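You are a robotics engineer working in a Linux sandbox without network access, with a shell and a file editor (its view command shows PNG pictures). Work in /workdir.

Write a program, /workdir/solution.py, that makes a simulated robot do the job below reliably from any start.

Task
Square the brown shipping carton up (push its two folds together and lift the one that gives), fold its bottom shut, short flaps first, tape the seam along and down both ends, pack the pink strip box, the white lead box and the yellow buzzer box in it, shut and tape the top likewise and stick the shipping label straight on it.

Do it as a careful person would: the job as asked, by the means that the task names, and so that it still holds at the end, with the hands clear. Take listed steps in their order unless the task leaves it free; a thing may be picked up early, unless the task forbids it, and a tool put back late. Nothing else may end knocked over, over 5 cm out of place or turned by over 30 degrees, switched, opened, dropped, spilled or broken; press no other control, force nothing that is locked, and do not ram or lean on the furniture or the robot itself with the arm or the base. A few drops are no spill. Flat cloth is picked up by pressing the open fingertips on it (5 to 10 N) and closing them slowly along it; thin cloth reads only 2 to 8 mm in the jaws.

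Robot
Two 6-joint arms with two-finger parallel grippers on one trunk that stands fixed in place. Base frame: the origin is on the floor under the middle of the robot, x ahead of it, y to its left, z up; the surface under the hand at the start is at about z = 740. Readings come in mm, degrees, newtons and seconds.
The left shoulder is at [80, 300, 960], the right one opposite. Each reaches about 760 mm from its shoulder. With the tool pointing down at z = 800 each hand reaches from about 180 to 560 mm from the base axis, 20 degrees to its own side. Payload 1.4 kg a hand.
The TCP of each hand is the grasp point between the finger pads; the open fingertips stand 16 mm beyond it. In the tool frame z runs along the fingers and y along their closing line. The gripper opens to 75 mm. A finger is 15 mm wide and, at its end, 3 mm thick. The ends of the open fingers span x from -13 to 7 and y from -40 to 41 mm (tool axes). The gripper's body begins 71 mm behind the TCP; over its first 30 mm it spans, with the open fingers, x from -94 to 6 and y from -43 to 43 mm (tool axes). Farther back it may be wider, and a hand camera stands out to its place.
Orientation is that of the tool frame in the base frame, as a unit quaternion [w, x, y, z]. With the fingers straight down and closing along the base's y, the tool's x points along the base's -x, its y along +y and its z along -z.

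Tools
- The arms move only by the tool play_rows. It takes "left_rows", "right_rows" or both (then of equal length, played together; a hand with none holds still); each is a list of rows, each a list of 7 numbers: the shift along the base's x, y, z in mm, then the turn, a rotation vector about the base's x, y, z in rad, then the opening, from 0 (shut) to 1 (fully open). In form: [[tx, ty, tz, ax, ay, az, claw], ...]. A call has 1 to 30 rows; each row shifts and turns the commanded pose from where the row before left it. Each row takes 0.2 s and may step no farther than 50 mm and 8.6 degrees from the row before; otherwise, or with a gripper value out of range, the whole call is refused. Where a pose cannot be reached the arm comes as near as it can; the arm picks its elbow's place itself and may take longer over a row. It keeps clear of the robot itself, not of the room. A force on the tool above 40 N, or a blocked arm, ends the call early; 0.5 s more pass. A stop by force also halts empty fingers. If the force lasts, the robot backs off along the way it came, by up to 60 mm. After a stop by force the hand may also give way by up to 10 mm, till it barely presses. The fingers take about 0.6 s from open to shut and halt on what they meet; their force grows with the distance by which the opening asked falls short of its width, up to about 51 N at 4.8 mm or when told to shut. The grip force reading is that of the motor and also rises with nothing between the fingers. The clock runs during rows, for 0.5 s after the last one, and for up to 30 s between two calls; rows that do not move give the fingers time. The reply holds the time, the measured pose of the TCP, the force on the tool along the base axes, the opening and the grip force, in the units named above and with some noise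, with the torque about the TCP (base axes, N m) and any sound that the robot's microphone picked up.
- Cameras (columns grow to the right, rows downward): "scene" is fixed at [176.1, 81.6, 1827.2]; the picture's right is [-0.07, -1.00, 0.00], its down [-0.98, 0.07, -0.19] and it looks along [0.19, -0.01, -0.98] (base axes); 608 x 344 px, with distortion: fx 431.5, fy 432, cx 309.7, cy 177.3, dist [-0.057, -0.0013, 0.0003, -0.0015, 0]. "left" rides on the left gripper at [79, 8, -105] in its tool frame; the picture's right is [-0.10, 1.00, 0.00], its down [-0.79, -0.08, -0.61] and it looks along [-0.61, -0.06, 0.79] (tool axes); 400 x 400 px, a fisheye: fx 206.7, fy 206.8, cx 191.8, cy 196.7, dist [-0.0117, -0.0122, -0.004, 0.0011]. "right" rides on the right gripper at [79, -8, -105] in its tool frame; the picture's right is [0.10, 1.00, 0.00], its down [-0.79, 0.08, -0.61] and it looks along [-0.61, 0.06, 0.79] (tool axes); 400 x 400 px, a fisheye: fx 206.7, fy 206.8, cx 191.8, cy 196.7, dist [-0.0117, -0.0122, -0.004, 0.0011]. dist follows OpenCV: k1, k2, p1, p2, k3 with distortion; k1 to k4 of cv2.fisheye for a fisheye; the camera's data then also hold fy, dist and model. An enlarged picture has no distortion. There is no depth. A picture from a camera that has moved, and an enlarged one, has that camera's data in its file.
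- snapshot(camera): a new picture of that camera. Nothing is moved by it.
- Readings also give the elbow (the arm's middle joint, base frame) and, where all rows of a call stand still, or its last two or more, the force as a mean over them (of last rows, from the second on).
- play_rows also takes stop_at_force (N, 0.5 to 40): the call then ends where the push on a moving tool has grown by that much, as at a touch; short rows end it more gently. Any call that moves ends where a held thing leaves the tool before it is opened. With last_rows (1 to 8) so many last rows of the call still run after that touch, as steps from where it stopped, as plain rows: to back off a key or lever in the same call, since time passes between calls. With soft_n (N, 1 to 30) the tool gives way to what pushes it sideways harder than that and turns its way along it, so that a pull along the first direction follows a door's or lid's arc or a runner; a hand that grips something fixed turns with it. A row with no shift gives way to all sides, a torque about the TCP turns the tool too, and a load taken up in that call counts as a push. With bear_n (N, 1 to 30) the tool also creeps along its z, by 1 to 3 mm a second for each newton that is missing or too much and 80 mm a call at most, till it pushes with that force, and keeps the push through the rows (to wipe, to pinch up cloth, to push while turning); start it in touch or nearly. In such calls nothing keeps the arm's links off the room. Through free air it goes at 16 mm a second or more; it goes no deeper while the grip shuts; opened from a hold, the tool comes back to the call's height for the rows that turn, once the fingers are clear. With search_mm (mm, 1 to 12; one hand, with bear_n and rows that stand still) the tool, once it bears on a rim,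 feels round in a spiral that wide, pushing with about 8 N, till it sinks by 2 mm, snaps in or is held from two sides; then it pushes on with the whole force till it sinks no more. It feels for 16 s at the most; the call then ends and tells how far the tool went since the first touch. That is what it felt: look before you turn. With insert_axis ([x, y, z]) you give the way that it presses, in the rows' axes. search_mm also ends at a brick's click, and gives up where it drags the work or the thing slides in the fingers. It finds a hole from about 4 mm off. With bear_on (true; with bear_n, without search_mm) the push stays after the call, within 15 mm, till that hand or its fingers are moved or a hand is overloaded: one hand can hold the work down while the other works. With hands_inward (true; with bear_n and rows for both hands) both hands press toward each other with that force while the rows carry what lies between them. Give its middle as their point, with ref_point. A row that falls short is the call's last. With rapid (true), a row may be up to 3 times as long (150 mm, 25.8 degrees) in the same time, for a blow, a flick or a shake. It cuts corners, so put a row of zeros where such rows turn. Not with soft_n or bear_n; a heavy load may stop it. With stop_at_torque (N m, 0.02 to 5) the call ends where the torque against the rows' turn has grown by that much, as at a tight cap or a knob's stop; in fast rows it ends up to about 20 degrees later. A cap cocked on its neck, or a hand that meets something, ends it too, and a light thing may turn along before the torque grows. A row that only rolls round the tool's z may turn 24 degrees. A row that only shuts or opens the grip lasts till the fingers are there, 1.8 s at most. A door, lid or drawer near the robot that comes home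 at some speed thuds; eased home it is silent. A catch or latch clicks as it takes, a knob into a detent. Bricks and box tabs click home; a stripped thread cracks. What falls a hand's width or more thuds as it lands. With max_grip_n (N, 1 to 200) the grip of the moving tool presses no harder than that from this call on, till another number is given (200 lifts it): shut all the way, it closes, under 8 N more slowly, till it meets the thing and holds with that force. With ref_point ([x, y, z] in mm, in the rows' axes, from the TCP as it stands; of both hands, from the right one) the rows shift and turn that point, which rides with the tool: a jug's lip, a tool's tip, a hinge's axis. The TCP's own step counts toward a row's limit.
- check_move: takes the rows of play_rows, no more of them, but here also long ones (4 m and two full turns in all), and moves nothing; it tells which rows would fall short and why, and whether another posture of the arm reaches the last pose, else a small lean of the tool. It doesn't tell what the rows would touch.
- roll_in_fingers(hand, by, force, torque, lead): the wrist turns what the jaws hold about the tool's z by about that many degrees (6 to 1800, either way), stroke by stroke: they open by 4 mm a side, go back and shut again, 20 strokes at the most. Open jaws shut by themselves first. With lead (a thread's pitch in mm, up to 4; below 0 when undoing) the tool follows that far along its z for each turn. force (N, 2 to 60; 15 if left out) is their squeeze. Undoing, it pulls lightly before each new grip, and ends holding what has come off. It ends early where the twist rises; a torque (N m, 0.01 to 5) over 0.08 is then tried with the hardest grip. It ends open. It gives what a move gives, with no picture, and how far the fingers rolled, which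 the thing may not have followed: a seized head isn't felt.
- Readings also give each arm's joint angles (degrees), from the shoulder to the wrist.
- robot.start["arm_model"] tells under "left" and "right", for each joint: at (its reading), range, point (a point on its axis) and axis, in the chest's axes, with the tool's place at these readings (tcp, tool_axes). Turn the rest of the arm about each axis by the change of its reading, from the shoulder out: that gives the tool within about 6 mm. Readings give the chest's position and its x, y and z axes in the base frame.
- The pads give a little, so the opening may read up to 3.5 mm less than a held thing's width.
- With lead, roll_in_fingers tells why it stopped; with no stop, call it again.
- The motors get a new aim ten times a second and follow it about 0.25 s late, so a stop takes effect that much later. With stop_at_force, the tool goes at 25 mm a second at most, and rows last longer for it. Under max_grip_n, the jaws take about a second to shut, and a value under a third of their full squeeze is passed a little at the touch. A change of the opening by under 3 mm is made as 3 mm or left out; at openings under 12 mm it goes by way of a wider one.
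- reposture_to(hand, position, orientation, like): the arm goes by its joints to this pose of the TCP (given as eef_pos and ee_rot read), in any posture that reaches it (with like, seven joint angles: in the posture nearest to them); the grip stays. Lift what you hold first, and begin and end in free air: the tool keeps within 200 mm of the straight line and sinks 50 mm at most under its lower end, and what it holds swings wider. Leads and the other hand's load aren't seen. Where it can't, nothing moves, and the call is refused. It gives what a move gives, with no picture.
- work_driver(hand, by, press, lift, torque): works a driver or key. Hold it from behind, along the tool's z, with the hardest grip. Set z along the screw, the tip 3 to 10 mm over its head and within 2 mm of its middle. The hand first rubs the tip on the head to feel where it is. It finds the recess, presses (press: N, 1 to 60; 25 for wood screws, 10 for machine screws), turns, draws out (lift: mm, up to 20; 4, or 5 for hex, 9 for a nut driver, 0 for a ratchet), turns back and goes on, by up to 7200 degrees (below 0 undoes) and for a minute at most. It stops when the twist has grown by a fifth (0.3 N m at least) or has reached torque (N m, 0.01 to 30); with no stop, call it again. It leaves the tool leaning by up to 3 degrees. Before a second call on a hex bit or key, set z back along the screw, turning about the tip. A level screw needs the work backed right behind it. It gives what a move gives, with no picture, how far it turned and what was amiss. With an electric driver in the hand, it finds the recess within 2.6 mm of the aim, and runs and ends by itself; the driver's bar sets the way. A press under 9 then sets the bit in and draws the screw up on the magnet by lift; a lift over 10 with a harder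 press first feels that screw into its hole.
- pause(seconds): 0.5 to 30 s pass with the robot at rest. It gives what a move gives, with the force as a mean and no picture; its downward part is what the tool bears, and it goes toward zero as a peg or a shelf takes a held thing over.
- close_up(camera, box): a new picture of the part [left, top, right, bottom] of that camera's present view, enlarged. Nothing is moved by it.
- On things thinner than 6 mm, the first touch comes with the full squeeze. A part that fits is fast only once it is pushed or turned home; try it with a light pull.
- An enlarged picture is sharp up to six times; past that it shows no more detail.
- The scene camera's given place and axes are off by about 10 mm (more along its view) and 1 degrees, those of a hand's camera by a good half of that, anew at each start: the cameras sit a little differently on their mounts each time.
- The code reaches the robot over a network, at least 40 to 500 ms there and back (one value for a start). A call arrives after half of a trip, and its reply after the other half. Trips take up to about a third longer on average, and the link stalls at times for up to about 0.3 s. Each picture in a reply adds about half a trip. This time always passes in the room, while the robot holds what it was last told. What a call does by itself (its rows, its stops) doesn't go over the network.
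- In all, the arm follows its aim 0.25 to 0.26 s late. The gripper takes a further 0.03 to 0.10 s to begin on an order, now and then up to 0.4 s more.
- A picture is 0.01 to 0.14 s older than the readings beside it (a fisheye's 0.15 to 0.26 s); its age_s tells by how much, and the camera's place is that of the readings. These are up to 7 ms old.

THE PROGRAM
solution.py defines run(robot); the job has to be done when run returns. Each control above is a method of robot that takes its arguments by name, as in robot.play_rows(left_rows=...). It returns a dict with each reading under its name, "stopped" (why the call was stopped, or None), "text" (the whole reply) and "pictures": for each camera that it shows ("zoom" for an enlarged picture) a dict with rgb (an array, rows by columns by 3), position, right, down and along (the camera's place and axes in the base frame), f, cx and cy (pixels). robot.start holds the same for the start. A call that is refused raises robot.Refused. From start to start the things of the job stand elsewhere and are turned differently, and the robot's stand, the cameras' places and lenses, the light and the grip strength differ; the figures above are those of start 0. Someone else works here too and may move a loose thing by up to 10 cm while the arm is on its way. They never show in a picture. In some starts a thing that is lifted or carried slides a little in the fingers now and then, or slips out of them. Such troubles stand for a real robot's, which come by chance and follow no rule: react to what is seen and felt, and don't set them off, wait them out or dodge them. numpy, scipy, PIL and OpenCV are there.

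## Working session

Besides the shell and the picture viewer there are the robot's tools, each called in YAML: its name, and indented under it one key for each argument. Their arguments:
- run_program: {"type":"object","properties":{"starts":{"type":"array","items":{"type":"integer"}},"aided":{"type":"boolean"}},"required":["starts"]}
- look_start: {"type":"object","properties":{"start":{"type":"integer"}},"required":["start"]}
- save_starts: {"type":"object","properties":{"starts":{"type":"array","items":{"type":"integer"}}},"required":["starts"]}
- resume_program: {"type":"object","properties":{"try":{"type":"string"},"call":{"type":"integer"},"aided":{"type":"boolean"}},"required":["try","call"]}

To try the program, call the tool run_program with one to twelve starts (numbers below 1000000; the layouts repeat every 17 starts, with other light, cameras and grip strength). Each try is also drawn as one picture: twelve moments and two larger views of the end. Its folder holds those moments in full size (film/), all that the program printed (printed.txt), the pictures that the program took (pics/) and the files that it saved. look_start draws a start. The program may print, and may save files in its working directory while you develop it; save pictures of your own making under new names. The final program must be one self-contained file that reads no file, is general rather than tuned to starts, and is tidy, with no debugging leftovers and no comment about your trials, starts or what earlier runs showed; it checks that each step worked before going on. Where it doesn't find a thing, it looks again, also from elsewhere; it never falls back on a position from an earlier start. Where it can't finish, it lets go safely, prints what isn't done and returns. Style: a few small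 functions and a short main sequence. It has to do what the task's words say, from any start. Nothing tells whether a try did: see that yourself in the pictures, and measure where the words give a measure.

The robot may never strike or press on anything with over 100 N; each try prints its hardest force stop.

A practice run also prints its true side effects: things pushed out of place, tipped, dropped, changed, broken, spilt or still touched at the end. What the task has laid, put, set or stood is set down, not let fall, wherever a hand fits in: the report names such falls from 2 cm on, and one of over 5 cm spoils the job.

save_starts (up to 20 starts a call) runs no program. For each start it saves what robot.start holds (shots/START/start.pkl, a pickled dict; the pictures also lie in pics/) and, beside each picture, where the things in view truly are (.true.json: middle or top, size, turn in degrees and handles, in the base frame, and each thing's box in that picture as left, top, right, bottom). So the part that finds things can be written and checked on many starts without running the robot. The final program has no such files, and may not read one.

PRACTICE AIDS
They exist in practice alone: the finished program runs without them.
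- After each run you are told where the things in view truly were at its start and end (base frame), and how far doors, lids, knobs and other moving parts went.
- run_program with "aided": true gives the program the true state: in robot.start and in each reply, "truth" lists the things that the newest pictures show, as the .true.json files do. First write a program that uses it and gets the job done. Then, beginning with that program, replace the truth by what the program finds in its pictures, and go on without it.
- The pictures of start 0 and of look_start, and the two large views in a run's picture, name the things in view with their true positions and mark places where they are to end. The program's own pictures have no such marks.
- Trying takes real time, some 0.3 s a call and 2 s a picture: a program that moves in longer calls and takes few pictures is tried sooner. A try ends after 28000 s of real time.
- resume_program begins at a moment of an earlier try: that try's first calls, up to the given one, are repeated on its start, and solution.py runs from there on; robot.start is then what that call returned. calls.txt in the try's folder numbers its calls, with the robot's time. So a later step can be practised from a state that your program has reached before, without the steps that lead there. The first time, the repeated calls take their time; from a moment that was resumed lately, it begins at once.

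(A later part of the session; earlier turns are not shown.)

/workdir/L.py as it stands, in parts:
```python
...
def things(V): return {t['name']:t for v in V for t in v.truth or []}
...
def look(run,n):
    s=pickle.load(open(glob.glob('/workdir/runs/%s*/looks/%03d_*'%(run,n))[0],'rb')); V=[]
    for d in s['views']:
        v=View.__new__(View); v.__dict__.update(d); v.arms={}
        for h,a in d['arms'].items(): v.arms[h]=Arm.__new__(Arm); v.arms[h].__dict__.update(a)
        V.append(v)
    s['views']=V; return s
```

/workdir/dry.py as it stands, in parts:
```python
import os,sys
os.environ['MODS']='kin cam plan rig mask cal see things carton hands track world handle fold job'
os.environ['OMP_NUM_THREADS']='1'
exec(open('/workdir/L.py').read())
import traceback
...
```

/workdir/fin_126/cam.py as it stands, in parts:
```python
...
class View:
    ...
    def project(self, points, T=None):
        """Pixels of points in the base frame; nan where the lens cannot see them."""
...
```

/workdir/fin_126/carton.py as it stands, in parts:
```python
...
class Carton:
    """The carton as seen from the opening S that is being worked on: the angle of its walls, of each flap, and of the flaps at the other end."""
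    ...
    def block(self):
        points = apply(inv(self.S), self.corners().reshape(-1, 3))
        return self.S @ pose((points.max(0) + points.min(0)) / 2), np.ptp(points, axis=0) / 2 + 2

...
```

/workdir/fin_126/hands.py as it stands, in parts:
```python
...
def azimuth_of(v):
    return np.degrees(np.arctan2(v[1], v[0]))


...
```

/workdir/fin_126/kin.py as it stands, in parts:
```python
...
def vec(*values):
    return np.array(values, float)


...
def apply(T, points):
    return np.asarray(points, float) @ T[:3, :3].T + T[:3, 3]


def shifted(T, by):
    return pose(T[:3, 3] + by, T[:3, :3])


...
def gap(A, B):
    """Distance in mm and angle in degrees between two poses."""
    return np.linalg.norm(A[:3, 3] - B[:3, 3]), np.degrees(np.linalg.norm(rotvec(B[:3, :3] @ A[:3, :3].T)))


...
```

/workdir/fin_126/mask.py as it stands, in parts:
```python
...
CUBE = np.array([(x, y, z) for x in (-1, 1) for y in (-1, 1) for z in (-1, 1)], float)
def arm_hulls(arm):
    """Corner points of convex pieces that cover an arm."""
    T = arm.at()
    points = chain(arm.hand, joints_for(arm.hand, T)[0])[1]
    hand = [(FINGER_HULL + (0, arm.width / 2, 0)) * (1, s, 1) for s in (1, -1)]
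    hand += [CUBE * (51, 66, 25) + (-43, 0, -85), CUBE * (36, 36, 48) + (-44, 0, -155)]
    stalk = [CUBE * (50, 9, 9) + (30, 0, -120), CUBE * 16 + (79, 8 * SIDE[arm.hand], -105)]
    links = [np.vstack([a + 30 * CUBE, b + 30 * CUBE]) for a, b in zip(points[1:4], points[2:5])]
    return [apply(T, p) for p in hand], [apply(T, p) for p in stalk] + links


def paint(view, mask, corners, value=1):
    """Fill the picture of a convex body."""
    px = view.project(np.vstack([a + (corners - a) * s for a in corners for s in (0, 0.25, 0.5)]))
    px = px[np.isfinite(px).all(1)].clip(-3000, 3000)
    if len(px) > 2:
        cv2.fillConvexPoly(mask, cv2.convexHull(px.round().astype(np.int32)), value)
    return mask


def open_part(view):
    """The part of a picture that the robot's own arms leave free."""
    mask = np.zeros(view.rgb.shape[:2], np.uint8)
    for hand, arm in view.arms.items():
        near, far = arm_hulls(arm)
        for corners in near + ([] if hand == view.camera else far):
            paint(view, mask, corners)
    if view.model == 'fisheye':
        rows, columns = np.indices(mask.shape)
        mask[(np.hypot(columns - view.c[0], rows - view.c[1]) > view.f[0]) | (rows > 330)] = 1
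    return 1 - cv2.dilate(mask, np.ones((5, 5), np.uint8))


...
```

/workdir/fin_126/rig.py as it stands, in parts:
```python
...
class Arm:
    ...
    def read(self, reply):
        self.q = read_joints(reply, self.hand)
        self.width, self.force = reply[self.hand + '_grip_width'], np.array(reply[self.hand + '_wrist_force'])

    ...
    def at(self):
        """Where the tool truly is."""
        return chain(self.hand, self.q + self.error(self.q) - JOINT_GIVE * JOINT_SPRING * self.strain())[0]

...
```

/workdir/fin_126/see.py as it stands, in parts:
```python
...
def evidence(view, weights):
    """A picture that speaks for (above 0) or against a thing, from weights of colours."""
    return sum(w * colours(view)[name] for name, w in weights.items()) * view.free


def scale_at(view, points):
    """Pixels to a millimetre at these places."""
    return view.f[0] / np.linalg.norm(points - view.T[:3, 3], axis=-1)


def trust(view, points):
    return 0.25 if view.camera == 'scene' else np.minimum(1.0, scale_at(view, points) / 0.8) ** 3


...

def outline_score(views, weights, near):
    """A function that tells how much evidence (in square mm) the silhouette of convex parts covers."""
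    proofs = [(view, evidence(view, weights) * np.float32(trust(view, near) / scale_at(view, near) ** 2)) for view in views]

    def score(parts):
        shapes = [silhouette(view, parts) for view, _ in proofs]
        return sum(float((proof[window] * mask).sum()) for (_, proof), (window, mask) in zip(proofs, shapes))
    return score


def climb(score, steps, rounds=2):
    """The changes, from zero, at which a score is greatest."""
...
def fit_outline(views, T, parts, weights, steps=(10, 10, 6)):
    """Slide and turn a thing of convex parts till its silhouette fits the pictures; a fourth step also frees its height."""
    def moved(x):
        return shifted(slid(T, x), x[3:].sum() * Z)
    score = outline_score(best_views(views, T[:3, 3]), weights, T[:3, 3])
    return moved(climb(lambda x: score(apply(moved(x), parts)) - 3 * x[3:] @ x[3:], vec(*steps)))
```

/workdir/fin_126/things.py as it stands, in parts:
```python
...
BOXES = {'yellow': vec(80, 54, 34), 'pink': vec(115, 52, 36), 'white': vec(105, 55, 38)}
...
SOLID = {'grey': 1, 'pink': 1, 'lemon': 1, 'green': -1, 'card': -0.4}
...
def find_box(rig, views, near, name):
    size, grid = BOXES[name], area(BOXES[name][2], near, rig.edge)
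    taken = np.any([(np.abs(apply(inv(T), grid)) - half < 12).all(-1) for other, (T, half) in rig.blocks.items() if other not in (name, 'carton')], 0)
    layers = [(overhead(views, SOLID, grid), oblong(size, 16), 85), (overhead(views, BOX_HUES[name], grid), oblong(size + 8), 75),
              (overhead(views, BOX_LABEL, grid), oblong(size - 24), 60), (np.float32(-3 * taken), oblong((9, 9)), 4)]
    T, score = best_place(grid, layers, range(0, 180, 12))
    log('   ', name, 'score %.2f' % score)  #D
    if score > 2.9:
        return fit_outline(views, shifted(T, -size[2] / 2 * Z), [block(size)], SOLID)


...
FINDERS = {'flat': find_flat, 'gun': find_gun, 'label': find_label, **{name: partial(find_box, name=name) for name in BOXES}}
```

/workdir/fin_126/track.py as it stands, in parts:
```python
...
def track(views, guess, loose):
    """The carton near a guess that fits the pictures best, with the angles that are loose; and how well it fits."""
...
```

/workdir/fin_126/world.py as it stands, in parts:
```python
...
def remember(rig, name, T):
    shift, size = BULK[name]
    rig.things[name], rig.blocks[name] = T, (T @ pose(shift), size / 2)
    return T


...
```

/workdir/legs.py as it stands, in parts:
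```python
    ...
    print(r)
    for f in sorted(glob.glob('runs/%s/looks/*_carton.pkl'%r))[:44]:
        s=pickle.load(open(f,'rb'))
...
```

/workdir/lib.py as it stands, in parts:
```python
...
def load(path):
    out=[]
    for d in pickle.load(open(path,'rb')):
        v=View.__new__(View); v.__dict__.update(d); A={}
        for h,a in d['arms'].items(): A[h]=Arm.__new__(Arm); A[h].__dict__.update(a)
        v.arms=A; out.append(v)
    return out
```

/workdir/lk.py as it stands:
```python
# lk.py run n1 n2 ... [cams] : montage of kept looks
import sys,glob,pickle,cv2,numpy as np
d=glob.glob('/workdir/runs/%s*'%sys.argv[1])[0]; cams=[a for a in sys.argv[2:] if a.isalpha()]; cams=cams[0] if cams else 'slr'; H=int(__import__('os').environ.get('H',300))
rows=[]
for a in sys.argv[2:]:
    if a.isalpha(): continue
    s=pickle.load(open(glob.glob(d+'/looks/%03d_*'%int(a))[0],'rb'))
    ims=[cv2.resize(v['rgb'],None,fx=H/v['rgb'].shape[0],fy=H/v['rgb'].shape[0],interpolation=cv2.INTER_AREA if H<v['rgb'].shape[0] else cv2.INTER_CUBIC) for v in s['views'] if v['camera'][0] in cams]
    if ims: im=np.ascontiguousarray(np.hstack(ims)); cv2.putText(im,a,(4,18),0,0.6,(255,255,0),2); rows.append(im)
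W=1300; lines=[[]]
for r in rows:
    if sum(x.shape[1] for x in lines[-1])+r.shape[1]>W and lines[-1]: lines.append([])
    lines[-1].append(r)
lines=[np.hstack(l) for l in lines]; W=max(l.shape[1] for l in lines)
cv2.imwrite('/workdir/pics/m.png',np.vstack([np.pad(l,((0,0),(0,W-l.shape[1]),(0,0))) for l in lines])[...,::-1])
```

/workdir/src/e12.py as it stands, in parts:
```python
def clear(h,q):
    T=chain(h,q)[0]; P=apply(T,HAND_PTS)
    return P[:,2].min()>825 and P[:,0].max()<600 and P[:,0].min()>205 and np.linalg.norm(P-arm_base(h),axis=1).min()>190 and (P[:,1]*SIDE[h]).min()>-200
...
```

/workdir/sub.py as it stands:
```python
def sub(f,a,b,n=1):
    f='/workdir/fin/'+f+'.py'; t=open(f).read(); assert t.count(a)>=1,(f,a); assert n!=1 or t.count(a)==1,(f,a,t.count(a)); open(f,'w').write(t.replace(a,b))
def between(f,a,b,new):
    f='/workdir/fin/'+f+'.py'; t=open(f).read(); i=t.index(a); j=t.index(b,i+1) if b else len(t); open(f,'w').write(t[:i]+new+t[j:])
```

```bash
cd /workdir && cat > /tmp/a6.py <<'E'
import os
os.environ['MODS']='kin cam plan rig mask cal see things carton hands track world handle fold job'
os.environ['OMP_NUM_THREADS']='1'
exec(open('/workdir/L.py').read())
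np.set_printoptions(precision=1,suppress=True,linewidth=200)
def log(*a): pass
old=arm_hulls
def hull(k):
    def f(arm):
        near,far=old(arm)
        return near+[apply(arm.at(), s[:3]+k*s[3]*CUBE) for s in arm.held], far
    return f
def rep(name,n,k):
    global arm_hulls
    arm_hulls=hull(k) if k else old
    s=look(name,n); V=s['views']
    g=Carton(s['guess'][0],**s['guess'][1]); c,fit=track(V,g,s['loose']); T=s['true']
    return '%-3s fit %5.2f '%(''.join(v.camera[0] for v in V),fit)+('' if not T else '%-12s %4.1f %-4s'%((c.S-T[0])[:2,3],azimuth_of(c.S[:3,0])-azimuth_of(T[0][:3,0]),' '.join('%s%+.0f'%(k[0],c.angles[k]-T[1][k]) for k in s['loose'])))
for d in sorted(glob.glob('/workdir/runs/126_*'))[int(sys.argv[1])::2]:
    seen=set()
    for f in sorted(glob.glob(d+'/looks/*_carton.pkl')):
        name,n=d.split('/')[-1],int(f.split('/')[-1][:3])
        s=look(name,n); V=s['views']
        loads=[a.load for a in V[0].arms.values() if a.load]
        if loads and len(V)>1 and (s['step'],loads[0]) not in seen:
            seen.add((s['step'],loads[0]))
            print(d[-2:],n,s['step'][:8],loads[0][:3],rep(name,n,0),'|',rep(name,n,0.95),flush=True)
E
(timeout 550 python3 /tmp/a6.py 0 > /tmp/o0 2>&1 & timeout 550 python3 /tmp/a6.py 1 > /tmp/o1 2>&1; wait); cat /tmp/o0 /tmp/o1 | sort -k4,4 -s
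```

```text
51 28 04_tape_ gun sl  fit  0.34 [1.1 0. ]     0.0 n-1 f-1 | sl  fit  0.34 [1.3 0. ]     0.2 n-3 f-0
51 69 09_tape_ gun sl  fit  0.36 [ 1.1 -0. ]   0.0 n-1 f-3 | sl  fit  0.37 [ 1.1 -0.1]   0.0 n-2 f-3
55 36 04_tape_ gun sl  fit  0.34 [ 1.9 -0.6]   0.5 n-0 f-1 | sl  fit  0.34 [ 1.8 -0.6]   0.5 n-2 f-1
57 34 04_tape_ gun sl  fit  0.21 [4.  0.2]    -0.6 n+3 f-2 | sl  fit  0.20 [4.1 0.1]    -0.7 n+3 f-2
57 77 09_tape_ gun sl  fit  0.29 [1.6 0.2]    -0.2 n+1 f-3 | sl  fit  0.29 [1.6 0.2]    -0.2 n+1 f-3
59 32 04_tape_ gun sl  fit  0.35 [-2.2  1.9]   0.4 n-1 f-1 | sl  fit  0.35 [-2.2  1.8]   0.4 n-1 f-1
59 74 09_tape_ gun sl  fit  0.40 [-3.4  1.6]  -0.1 n-1 f-2 | sl  fit  0.40 [-3.4  1.6]  -0.1 n-1 f-2
63 38 04_tape_ gun sl  fit  0.27 [ 4.1 -3.6]   0.8 n-0 f-2 | sl  fit  0.26 [ 4.2 -3.7]   0.8 n-1 f-2
63 87 09_tape_ gun sl  fit  0.31 [ 0.3 -2.3]  -0.4 n+3 f-2 | sl  fit  0.31 [ 0.4 -2.4]  -0.5 n+3 f-2
66 38 04_tape_ gun sl  fit  0.35 [1.6 1. ]    -0.2 n-2 f-2 | sl  fit  0.35 [1.5 1. ]    -0.2 n-2 f-2
66 80 09_tape_ gun sl  fit  0.37 [0.4 0. ]    -0.3 n-0 f-3 | sl  fit  0.37 [0.4 0. ]    -0.3 n-0 f-3
53 34 04_tape_ gun sl  fit  0.37 [ 2.2 -0.4]  -0.1 n+0 f-3 | sl  fit  0.37 [ 2.2 -0.5]  -0.1 n+0 f-3
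53 72 09_tape_ gun sl  fit  0.41 [ 1.  -0.6]  -0.3 n-0 f-4 | sl  fit  0.41 [ 1.  -0.6]  -0.3 n-0 f-4
56 32 04_tape_ gun sl  fit  0.38 [2.6 0.8]     0.0 n-0 f-2 | sl  fit  0.38 [2.6 0.8]     0.0 n-0 f-2
56 70 09_tape_ gun sl  fit  0.43 [0.5 0.5]     0.2 n-1 f-0 | sl  fit  0.43 [0.5 0.5]     0.2 n-1 f-0
58 48 04_tape_ gun sl  fit  0.39 [-1.2  0.1]   0.0 n+0 f-2 | sl  fit  0.39 [-1.3  0. ]   0.0 n+0 f-2
60 28 04_tape_ gun sl  fit  0.21 [5.2 1.3]    -0.5 n+2 f-0 | sl  fit  0.22 [5.3 1.3]    -0.5 n+0 f-0
60 70 09_tape_ gun sl  fit  0.36 [ 1.5 -0.3]  -0.5 n-0 f-3 | sl  fit  0.36 [ 1.5 -0.4]  -0.6 n-0 f-3
64 32 04_tape_ gun sl  fit  0.31 [-0.2  0.1]  -0.2 n+1 f-3 | sl  fit  0.31 [-0.2  0.1]  -0.2 n+1 f-3
67 36 04_tape_ gun sl  fit  0.31 [3.1 1.1]    -0.1 n+1 f-3 | sl  fit  0.31 [3.1 1.1]    -0.1 n+1 f-3
67 77 09_tape_ gun sl  fit  0.34 [-0.1 -0.1]  -0.2 n-2 f-2 | sl  fit  0.34 [-0.1 -0.1]  -0.2 n-2 f-2
51 84 11_stick lab slr fit  0.39 [-0.7  0.4]   0.0      | slr fit  0.42 [-0.6  0.4]   0.0     
57 92 11_stick lab slr fit  0.33 [ 1.4 -0.5]  -0.4      | slr fit  0.36 [ 1.3 -0.5]  -0.3     
59 89 11_stick lab slr fit  0.32 [-1.6  2. ]   0.1      | slr fit  0.33 [-1.7  1.9]   0.1     
66 97 11_stick lab slr fit  0.42 [-0.9  1.3]  -0.3      | slr fit  0.44 [-0.5  1.3]  -0.5     
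53 87 11_stick lab slr fit  0.38 [ 1.4 -0.1]  -0.7      | slr fit  0.42 [ 1.6 -0.3]  -0.9     
56 85 11_stick lab slr fit  0.31 [2.1 0.3]    -0.3      | slr fit  0.36 [ 2.3 -1.4]   0.1     
60 83 11_stick lab sr  fit  0.30 [-0.  -0.1]  -0.7      | sr  fit  0.42 [ 0.1 -0.4]  -0.6     
67 92 11_stick lab slr fit  0.42 [0.5 0.7]    -0.3      | slr fit  0.44 [0.5 0.7]    -0.2     
51 55 06_pack pin sl  fit  0.21 [-1.7 -0.9]  -0.9      | sl  fit  0.49 [-1.4 -1. ]  -0.8     
57 61 06_pack pin sl  fit  0.29 [ 3.8 -2.2]  -1.2      | sl  fit  0.64 [ 5.4 -2.2]  -0.7     
59 58 06_pack pin sl  fit  0.24 [1.6 0.8]    -0.2      | sl  fit  0.56 [0.4 0.6]    -0.7     
63 72 06_pack pin sl  fit  0.23 [ 7.7 -1.8]  -1.5      | sl  fit  0.51 [ 6.  -2.2]  -2.2     
66 64 06_pack pin sl  fit  0.20 [1.4 0.2]    -1.1      | sl  fit  0.81 [ 1.6 -0.1]  -1.2     
53 58 06_pack pin sl  fit  0.30 [2.  1.3]     0.1      | sl  fit  0.54 [1.9 1.2]     0.1     
56 56 06_pack pin sl  fit  0.37 [ 0.8 -0.9]  -0.6      | sl  fit  0.56 [ 0.8 -0.9]  -0.5     
60 54 06_pack pin sl  fit  0.27 [2.6 1. ]    -0.5      | sl  fit  0.47 [2.  0.6]    -0.7     
67 61 06_pack pin sl  fit  0.20 [ 3.4 -0.1]  -0.8      | sl  fit  0.53 [ 3.3 -0.1]  -0.7     
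51 46 06_pack whi sl  fit -0.21 [-1.5  0.2]  -0.5      | sl  fit  0.42 [-1.  -0.2]  -0.7     
55 54 06_pack whi sl  fit -0.15 [-1.1  6.3]   0.1      | sl  fit  0.21 [ 1.9 -0. ]  -0.7     
57 52 06_pack whi sl  fit  0.01 [ 1.5 -0.4]   0.6      | sl  fit  0.44 [ 5.9 -1.8]  -0.7     
59 50 06_pack whi sl  fit  0.11 [-1.8  2.3]   0.1      | sl  fit  0.53 [-1.2  1.2]  -0.2     
63 54 06_pack whi sl  fit  0.05 [ 1.5 -1. ]  -1.1      | sl  fit  0.33 [1.4 1.3]     0.1     
66 56 06_pack whi sl  fit  0.17 [-0.3  4.9]  -0.1      | sl  fit  0.65 [0.5 0.5]    -0.1     
53 50 06_pack whi sl  fit  0.09 [2.2 2.2]    -0.3      | sl  fit  0.36 [2.7 2.8]    -0.5     
56 48 06_pack whi sl  fit  0.36 [ 0.9 -0.3]  -0.6      | sl  fit  0.56 [0.9 0.4]    -0.6     
58 82 06_pack whi sl  fit  0.02 [-1.5  0.4]  -1.1      | sl  fit  0.34 [-1.2  1.5]  -1.0     
60 46 06_pack whi sl  fit  0.28 [1.4 0.7]    -0.7      | sl  fit  0.51 [1.4 0.7]    -0.7     
64 48 06_pack whi sl  fit -0.13 [-1.3  2.4]   0.9      | sl  fit  0.43 [-0.9  2. ]  -0.8     
67 52 06_pack whi sl  fit -0.03 [0.3 1.6]     0.3      | sl  fit  0.57 [0.6 1.1]     0.1     
51 51 06_pack yel sl  fit  0.59 [-2.1 -0.4]  -0.4      | sl  fit  0.76 [-2.1 -0.5]  -0.4     
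57 57 06_pack yel sl  fit  0.53 [ 3.7 -1.4]  -0.4      | sl  fit  0.65 [ 3.8 -1.4]  -0.3     
59 54 06_pack yel sl  fit  0.49 [-1.3  1.5]  -1.3      | sl  fit  0.61 [-1.6  1.4]  -1.3     
63 68 06_pack yel sl  fit  0.55 [2.9 0.7]    -1.1      | sl  fit  0.65 [2.8 0.9]    -0.9     
66 60 06_pack yel sl  fit  0.68 [0.2 2.1]    -0.9      | sl  fit  0.98 [0.2 2. ]    -0.9     
53 54 06_pack yel sl  fit  0.47 [2.  1.8]    -0.4      | sl  fit  0.58 [2.1 1.7]    -0.5     
56 52 06_pack yel sl  fit  0.58 [1.3 0.4]    -1.1      | sl  fit  0.63 [ 1.1 -0.2]  -1.0     
60 50 06_pack yel sl  fit  0.55 [1.2 0.3]    -0.7      | sl  fit  0.63 [1.3 0.4]    -0.7     
64 55 06_pack yel sl  fit  0.46 [-1.2  2.4]  -0.5      | sl  fit  0.61 [-1.1  3.3]  -0.7     
67 57 06_pack yel sl  fit  0.54 [3.2 1.7]    -1.7      | sl  fit  0.64 [3.1 1.8]    -1.8     
```

```bash
cd /workdir && python3 - <<'E'
from sub import *
sub('mask','''    stalk = [CUBE''','''    hand += [sphere[:3] + 0.95 * sphere[3] * CUBE for sphere in arm.held]
    stalk = [CUBE''')
sub('mask','convex pieces that cover an arm.','convex pieces that cover an arm and what it holds.')
E
grep -n -E "pink|yellow|white|==|MISHAP" runs/126_start64/log.txt | cut -c1-200 | head -60; H=300 python3 lk.py 126_start64 52 53 54
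```

```text
1:== 0 survey call 0 t0
8:    yellow score 4.41
9:    pink score 4.33
10:    white score 3.89
11:edge 155 wall 510 flat [ 262. -155.] -78 err [-3.   0.3] 0.9|gun [ 322. -478.] 5 err [ 3.5 -1.7] 1.6|label [ 535. -402.] 25 err [-2.   1.4] 0.3|yellow [441. 152.] 169 err [-0.5 -0.8] -0.1|pink [319
12:== 1 erect call 88 t101
13:parking white (0, 20, 30, 0) 10
15:    white score 4.00
16:   #2 t127 white [215. 337.] 129 err [1.3 0.7] -1.1 ['s', 'l']
19:    white score 4.04
20:   #3 t146 white [246. 400.] -0 err [1.9 1.1] 0.1 ['s', 'l']
21:parking pink (180, 0, 0, 0) 10
23:    pink score 4.81
24:   #4 t151 pink [320. 189.] 36 err [1.8 0.6] -0.6 ['s', 'l']
27:    pink score 4.72
28:   #5 t171 pink [374. 397.] 0 err [ 0.5 -1.4] -0.5 ['s', 'l']
29:parking yellow (0, 0, 0, 0) 10
31:    yellow score 4.74
32:   #6 t177 yellow [442. 154.] 169 err [0.2 1.4] 0.3 ['s', 'l']
35:    yellow score 4.68
36:   #7 t195 yellow [497. 401.] -1 err [ 1.1 -0.8] -0.3 ['s', 'l']
63:== 2 fold_bottom_short_flaps call 242 t288
78:== 3 fold_long_flaps call 320 t377
101:== 4 tape_seam call 378 t444
150:== 5 turn_over call 524 t632
166:== 6 pack call 593 t711
167:    white score 3.84
168:   #47 t719 white [245. 399.] 0 err [ 0.9 -0.1] 0.4 ['s', 'l']
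180:     boxes pink  [-352.  -10.  -85.] 0 tilt 0 white [-55.  33. -77.] 98 tilt 0 yello [-353.  112.  -86.] -1 tilt 0
181:    yellow score 4.38
182:   #52 t760 yellow [395. 397.] 1 err [-100.9   -4.4] 1.1 ['s', 'l']
183:    yellow score 4.34
184:   #53 t766 yellow [360. 398.] 0 err [-135.8   -3.5] 0.6 ['s', 'l']
185:    yellow score 4.11
186:   #54 t770 yellow [361. 398.] -0 err [-134.8   -3.2] 0.1 ['s', 'l']
212:MISHAP the left hand cannot reach its place call 732
220:    yellow score 0.34
221:   #60 t878 yellow None ['s', 'l']
223:    yellow score 3.66
224:   #61 t884 yellow [485. 418.] -2 err [-0.9 -0.7] -0.9 ['s', 'l']
```

View /workdir/pics/m.png

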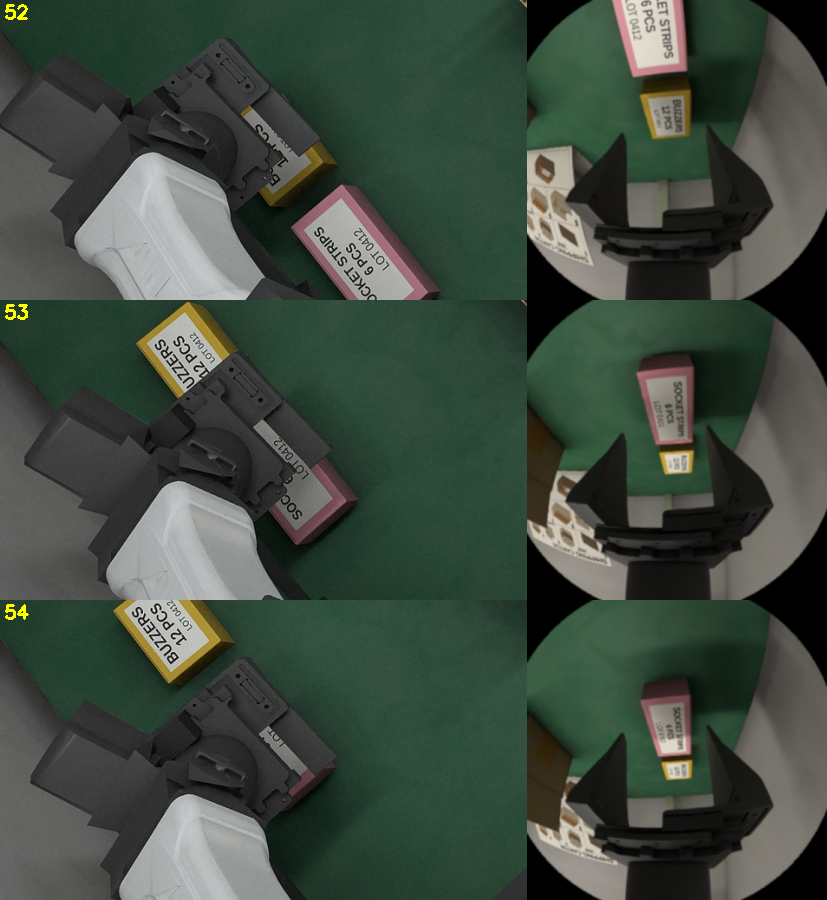

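```bash
cd /workdir && cat > /tmp/a7.py <<'E'
import os
os.environ['MODS']='kin cam plan rig mask cal see things carton hands track world handle fold job'
os.environ['OMP_NUM_THREADS']='1'
exec(open('/workdir/L.py').read())
np.set_printoptions(precision=1,suppress=True,linewidth=200)
def log(*a): pass
fo=fit_outline
def fit_outline(views,T,*a,**k):
    F=fo(views,T,*a,**k); LAST.append((T,F)); return F
LAST=[]
for d in sorted(glob.glob('/workdir/runs/126_*'))[int(sys.argv[1])::2]:
    name=d.split('/')[-1]; ck=pickle.load(open(d+'/ck01.pkl','rb'))['rig']
    rig=types.SimpleNamespace(edge=ck['edge'],wall=ck['wall'],blocks=dict(ck['blocks']),things={})
    for f in sorted(glob.glob(d+'/looks/*.pkl')):
        n=int(f.split('/')[-1][:3]); k=f.split('_')[-1][:-4]
        if k in ('white','pink','yellow','gun','label') and '_label_' not in f:
            s=look(name,n); LAST.clear()
            if 'thing' not in s: continue
            F=FINDERS[k](rig,s['views'],s['near'])
            if F is not None:
                remember(rig,k,F); T=LAST[0][0]
                print(name[-2:],n,k,'%.1f'%np.hypot(*(F-T)[:2,3]),'%.1f'%gap(F,T)[1],(F-T)[:2,3],flush=True)
E
(timeout 550 python3 /tmp/a7.py 0 > /tmp/o0 2>&1 & timeout 550 python3 /tmp/a7.py 1 > /tmp/o1 2>&1; wait); cat /tmp/o0 /tmp/o1 | wc -l;  cat /tmp/o0 /tmp/o1 | sort -k4,4 -n -r | head -24; cat /tmp/o0 /tmp/o1 | sort -k5,5 -n -r | head -6
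```

```text
280
64 53 yellow 132.9 0.4 [-132.9   -1.1]
64 54 yellow 129.0 0.1 [-129.    -1.7]
64 52 yellow 96.0 0.9 [-96.   -1.6]
57 6 yellow 14.3 8.5 [13.7 -4.4]
53 6 yellow 14.3 11.8 [14.2  2.3]
57 8 yellow 12.6 7.4 [10.2 -7.5]
64 37 gun 11.5 0.4 [-9.8 -6. ]
55 35 gun 11.2 3.0 [-10.7  -3.3]
63 99 gun 11.0 1.4 [-9.  -6.4]
63 114 gun 10.8 0.4 [-8.4 -6.7]
60 33 gun 10.5 2.3 [-9.4 -4.6]
55 41 gun 10.4 2.8 [-9.9 -3.3]
63 86 gun 10.3 2.8 [-9.3 -4.3]
63 120 gun 10.3 1.1 [-7.9 -6.6]
63 127 gun 10.2 0.9 [-8.  -6.4]
53 39 gun 10.1 0.1 [-4.9 -8.8]
60 75 gun 9.9 1.6 [-9.4 -2.8]
57 33 gun 9.7 3.5 [-3.6 -9. ]
67 86 gun 9.3 4.5 [-9.   2.4]
66 79 gun 9.3 1.6 [-8.5 -3.8]
63 7 yellow 9.3 1.7 [ 9.3 -0.4]
51 25 gun 9.3 3.0 [-9.1  1.7]
60 49 yellow 9.2 0.2 [1.2 9.1]
60 27 gun 9.2 3.2 [-8.7 -2.8]
53 6 yellow 14.3 11.8 [14.2  2.3]
63 97 gun 4.5 10.5 [-2.8 -3.5]
63 110 gun 4.3 8.8 [-2.5 -3.5]
57 6 yellow 14.3 8.5 [13.7 -4.4]
63 125 gun 4.7 8.0 [-2.9 -3.7]
57 8 yellow 12.6 7.4 [10.2 -7.5]
```

```bash
cd /workdir && grep -n "outline_score\|paint(" fin/*.py | grep -v "^fin/x" ; python3 - <<'E'
from sub import *
between('see','def outline_score','    def score(parts)','''def outline_score(views, weights, near, others):
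    """A function that tells how much evidence (in square mm) the silhouette of convex parts covers, besides that of other things."""
    proofs = [(view, evidence(view, weights) * (1 - painted(view, others)) * np.float32(trust(view, near) / scale_at(view, near) ** 2)) for view in views]

''')
between('see','def fit_outline','    def moved','''def fit_outline(views, T, parts, weights, steps=(10, 10, 6), others=()):
    """Slide and turn a thing of convex parts a little, till its silhouette fits the pictures; a fourth step also frees its height."""
''')
sub('see','weights, T[:3, 3])\n    return moved(climb(lambda x: score(apply(moved(x), parts)) - 3 * x[3:] @ x[3:], vec(*steps)))','weights, T[:3, 3], others)\n    return moved(climb(lambda x: score(apply(moved(x), parts)) - 3 * x[3:] @ x[3:] - 50 * max(0, np.hypot(*x[:2]) - 20) ** 2, vec(*steps)))')
between('mask','def paint','    if view.model','''def painted(view, bodies):
    """The mask of convex bodies, each given by its corners."""
    mask = np.zeros(view.rgb.shape[:2], np.uint8)
    for corners in bodies:
        px = view.project(np.vstack([a + (corners - a) * s for a in corners for s in (0, 0.25, 0.5)]))
        px = px[np.isfinite(px).all(1)].clip(-3000, 3000)
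        if len(px) > 2:
            cv2.fillConvexPoly(mask, cv2.convexHull(px.round().astype(np.int32)), 1)
    return mask


def open_part(view):
    """The part of a picture that the robot's own arms leave free."""
    hulls = {hand: arm_hulls(arm) for hand, arm in view.arms.items()}
    mask = painted(view, [corners for hand, (near, far) in hulls.items() for corners in near + far * (hand != view.camera)])
''')
sub('things','''        return fit_outline(views, shifted(T, -size[2] / 2 * Z), [block(size)], SOLID)''','''        others = [apply(B, CUBE * BOXES[other] / 2) for other, B in rig.things.items() if other in BOXES.keys() - {name}]
        return fit_outline(views, shifted(T, -size[2] / 2 * Z), [block(size)], SOLID, others=others)''')
E
cat sub.py; sed -n 14,42p fin/mask.py
cat > /tmp/a8.py <<'E'
import os
os.environ['MODS']='kin cam plan rig mask cal see things carton hands track world handle fold job'
os.environ['OMP_NUM_THREADS']='1'
exec(open('/workdir/L.py').read())
np.set_printoptions(precision=1,suppress=True,linewidth=200)
def log(*a): pass
def yaw_of(T): return np.degrees(np.arctan2(T[1,0],T[0,0]))
for d in sorted(glob.glob('/workdir/runs/126_*'))[int(sys.argv[1])::2]:
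    name=d.split('/')[-1]; ck=pickle.load(open(d+'/ck01.pkl','rb'))['rig']
    rig=types.SimpleNamespace(edge=ck['edge'],wall=ck['wall'],blocks=dict(ck['blocks']),things=dict(ck['things']))
    for f in sorted(glob.glob(d+'/looks/*.pkl')):
        n=int(f.split('/')[-1][:3]); k=f.split('_')[-1][:-4]
        if k in ('white','pink','yellow'):
            s=look(name,n)
            F=FINDERS[k](rig,s['views'],s['near']); t=[x for kk,x in things(s['views']).items() if kk.startswith(k) and 'box' in kk]
            if F is not None and t and s['found'] is not None:
                remember(rig,k,F); p=apply(s['G'],t[0]['centre']); y=t[0]['yaw']+yaw_of(s['G'])
                print(name[-2:],n,k,'%.1f %.1f'%(np.hypot(*(F[:3,3]-p)[:2]),np.hypot(*(s['found'][:3,3]-p)[:2])),'%.1f %.1f'%(abs((yaw_of(F)-y+90)%180-90),abs((yaw_of(s['found'])-y+90)%180-90)),flush=True)
E
(timeout 550 python3 /tmp/a8.py 0 > /tmp/o0 2>&1 & timeout 550 python3 /tmp/a8.py 1 > /tmp/o1 2>&1; wait); cat /tmp/o0 /tmp/o1 | wc -l;  cat /tmp/o0 /tmp/o1 | sort -k4,4 -n -r | head -8;echo;  cat /tmp/o0 /tmp/o1 | sort -k5,5 -n -r | head -6; echo; cat /tmp/o0 /tmp/o1 | sort -k6,6 -n -r | head -5
```

```text
fin/mask.py:19:def paint(view, mask, corners, value=1):
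fin/mask.py:34:            paint(view, mask, corners)
fin/see.py:94:def outline_score(views, weights, near):
fin/see.py:129:    score = outline_score(best_views(views, T[:3, 3]), weights, T[:3, 3])
def sub(f,a,b,n=1):
    f='/workdir/fin/'+f+'.py'; t=open(f).read(); assert t.count(a)>=1,(f,a); assert n!=1 or t.count(a)==1,(f,a,t.count(a)); open(f,'w').write(t.replace(a,b))
def between(f,a,b,new):
    f='/workdir/fin/'+f+'.py'; t=open(f).read(); i=t.index(a); j=t.index(b,i+1) if b else len(t); open(f,'w').write(t[:i]+new+t[j:])
    stalk = [CUBE * (50, 9, 9) + (30, 0, -120), CUBE * 16 + (79, 8 * SIDE[arm.hand], -105)]
    links = [np.vstack([a + 30 * CUBE, b + 30 * CUBE]) for a, b in zip(points[1:4], points[2:5])]
    return [apply(T, p) for p in hand], [apply(T, p) for p in stalk] + links


def painted(view, bodies):
    """The mask of convex bodies, each given by its corners."""
    mask = np.zeros(view.rgb.shape[:2], np.uint8)
    for corners in bodies:
        px = view.project(np.vstack([a + (corners - a) * s for a in corners for s in (0, 0.25, 0.5)]))
        px = px[np.isfinite(px).all(1)].clip(-3000, 3000)
        if len(px) > 2:
            cv2.fillConvexPoly(mask, cv2.convexHull(px.round().astype(np.int32)), 1)
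    return mask


def open_part(view):
    """The part of a picture that the robot's own arms leave free."""
    hulls = {hand: arm_hulls(arm) for hand, arm in view.arms.items()}
    mask = painted(view, [corners for hand, (near, far) in hulls.items() for corners in near + far * (hand != view.camera)])
    if view.model == 'fisheye':
        rows, columns = np.indices(mask.shape)
        mask[(np.hypot(columns - view.c[0], rows - view.c[1]) > view.f[0]) | (rows > 330)] = 1
    return 1 - cv2.dilate(mask, np.ones((5, 5), np.uint8))


def resample(view, image, points, outside=0):
    """The values of a picture-sized array at a grid of points in space."""
    px = np.nan_to_num(view.project(points), nan=-9).clip(-9, 9999).astype(np.float32)
158
57 8 yellow 8.3 8.3 9.7 9.7
63 60 yellow 6.9 6.9 0.3 0.3
57 6 yellow 6.7 6.7 10.9 10.8
55 83 white 4.8 4.8 0.3 0.3
63 7 yellow 4.7 4.7 0.3 0.3
57 3 white 4.5 4.5 0.4 0.4
57 51 white 4.3 4.3 0.1 0.1
55 73 white 4.3 4.3 0.1 0.1

64 53 yellow 2.1 135.9 1.4 0.6
64 54 yellow 2.1 134.8 2.1 0.1
64 52 yellow 3.5 101.0 0.1 1.1
57 8 yellow 8.3 8.3 9.7 9.7
63 60 yellow 6.9 6.9 0.3 0.3
57 6 yellow 6.7 6.7 10.9 10.8

57 6 yellow 6.7 6.7 10.9 10.8
57 8 yellow 8.3 8.3 9.7 9.7
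57 9 yellow 4.2 3.5 4.4 5.4
58 23 yellow 0.4 0.3 2.7 2.6
58 22 yellow 1.5 1.5 2.2 2.2
```

```bash
cd /workdir && H=280 python3 lk.py 126_start57 6 8 9; sed -n 12,50p runs/126_start57/log.txt | cut -c1-170
```

```text
== 1 erect call 88 t106
parking white (0, 0, 0, 0) 10
     to (440, 400, 140) 10
    white score 4.01
   #2 t134 white [457. 317.] 120 err [ 2.6 -3.2] 0.1 ['s', 'l']
    arrived [-1.3 -0.2 -0.4]
   grip t140 l at [455.2 319.8 775. ] err [-0.5  0.1 -2. ] 0.2deg F [2.2 0.1 2.4] w 53.9
    white score 3.78
   #3 t152 white [439. 398.] 139 err [ 3.1 -3.2] -0.4 ['s', 'l']
parking pink (0, 0, 0, 0) 10
     to (360, 325, 180) 10
    pink score 4.59
   #4 t158 pink [416. 179.] 174 err [ 1.  -0.9] 0.1 ['s', 'l']
    arrived [ 0.  -0.5 -1. ]
   grip t167 l at [412.7 178.5 774.8] err [-0.1 -0.8 -0.2] 0.3deg F [-0.1 -0.3 -0.3] w 50.8
    pink score 4.34
   #5 t179 pink [356. 324.] -0 err [ 1.1 -2.1] 0.2 ['s', 'l']
parking yellow (0, 0, -50, 0) 10
     to (600, 355, 200) 10
    yellow score 3.30
   #6 t184 yellow [660. 149.] 140 err [6.  3.1] 10.8 ['s', 'l']
parking yellow (0, 0, -40, 0) 10
     to (600, 385, 160) 10
    yellow score 3.76
   #7 t189 yellow [655. 145.] 130 err [ 1.9 -0.9] 0.3 ['s', 'l']
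parking yellow (0, 0, -50, 0) 10
     to (600, 355, 200) 10
    yellow score 3.35
   #8 t195 yellow [660. 152.] 139 err [6.1 5.7] 9.7 ['s', 'l']
    arrived [ -9.1  -1.5 -18.1]
   grip t201 l at [639.8 159.3 746.9] err [ -9.1  -1.5 -18.1] 2.1deg F [ 0.   0.2 -1.5] w 74.8
parking yellow (0, 0, -40, 0) 9
     to (600, 385, 160) 10
    yellow score 3.73
   #9 t209 yellow [656. 148.] 135 err [2.9 2. ] 5.4 ['s', 'l']
    arrived [-1.7  0.7  0.5]
   grip t216 l at [647.7 157.2 766.5] err [ 0.1  0.4 -0.9] 0.3deg F [-1.9  0.7  0.8] w 54.8
    yellow score 4.35
   #10 t230 yellow [601. 386.] 155 err [-0.1 -0.6] 0.1 ['s', 'l']
```

View /workdir/pics/m.png

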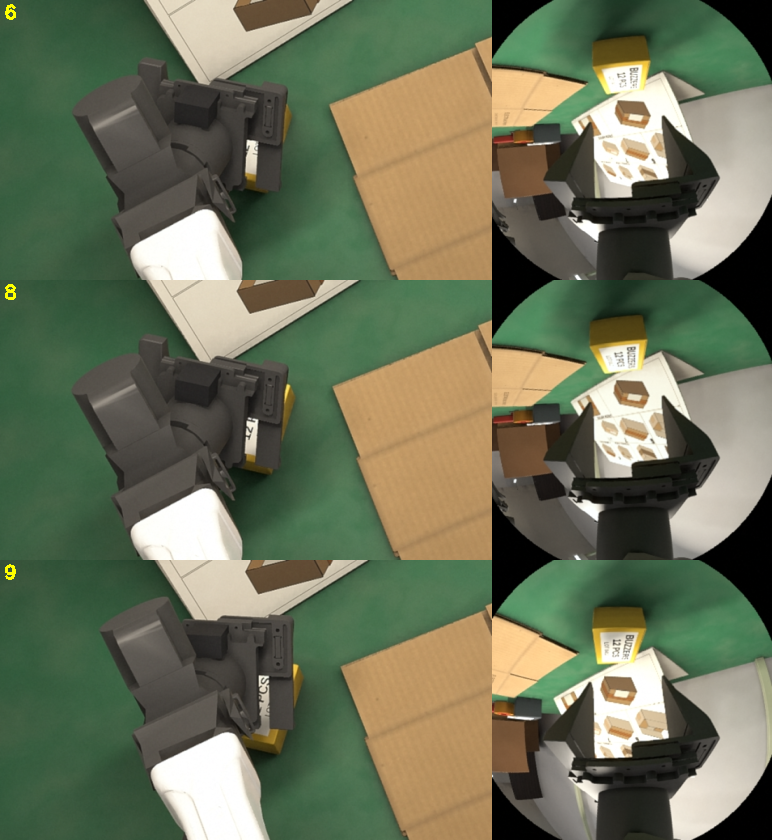

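```bash
cd /workdir && cp /tmp/o0 /tmp/p0; cp /tmp/o1 /tmp/p1; python3 - <<'E'
from sub import *
sub('things',"[block(size)], SOLID, others=others)","[block(size)], {**SOLID, 'grey': 1 if name == 'white' else 0}, others=others)")
E
(timeout 550 python3 /tmp/a8.py 0 > /tmp/o0 2>&1 & timeout 550 python3 /tmp/a8.py 1 > /tmp/o1 2>&1; wait); cat /tmp/o0 /tmp/o1 | wc -l;  cat /tmp/o0 /tmp/o1 | sort -k4,4 -n -r | head -8; echo; cat /tmp/o0 /tmp/o1 | sort -k6,6 -n -r | head -5; for p in p o; do cat /tmp/${p}0 /tmp/${p}1 | awk '{n[$3]++; a[$3]+=$4; b[$3]+=$6} END{for(k in n) print k,n[k],a[k]/n[k],b[k]/n[k]}'; done
```

```text
158
63 60 yellow 6.9 6.9 0.4 0.3
57 8 yellow 5.9 8.3 6.4 9.7
55 83 white 4.8 4.8 0.3 0.3
63 7 yellow 4.7 4.7 0.3 0.3
57 3 white 4.5 4.5 0.4 0.4
57 51 white 4.3 4.3 0.1 0.1
55 73 white 4.3 4.3 0.1 0.1
55 63 white 4.3 4.3 0.1 0.1

57 8 yellow 5.9 8.3 6.4 9.7
57 6 yellow 2.7 6.7 3.2 10.8
58 23 yellow 0.5 0.3 2.0 2.6
56 5 yellow 2.9 2.9 1.9 1.9
56 51 yellow 1.8 2.0 1.8 1.5
yellow 57 2.50351 0.998246
white 59 2.1678 0.311864
pink 42 2.11429 0.407143
yellow 57 2.3193 0.7
white 59 2.1678 0.305085
pink 42 2.04524 0.37619
```

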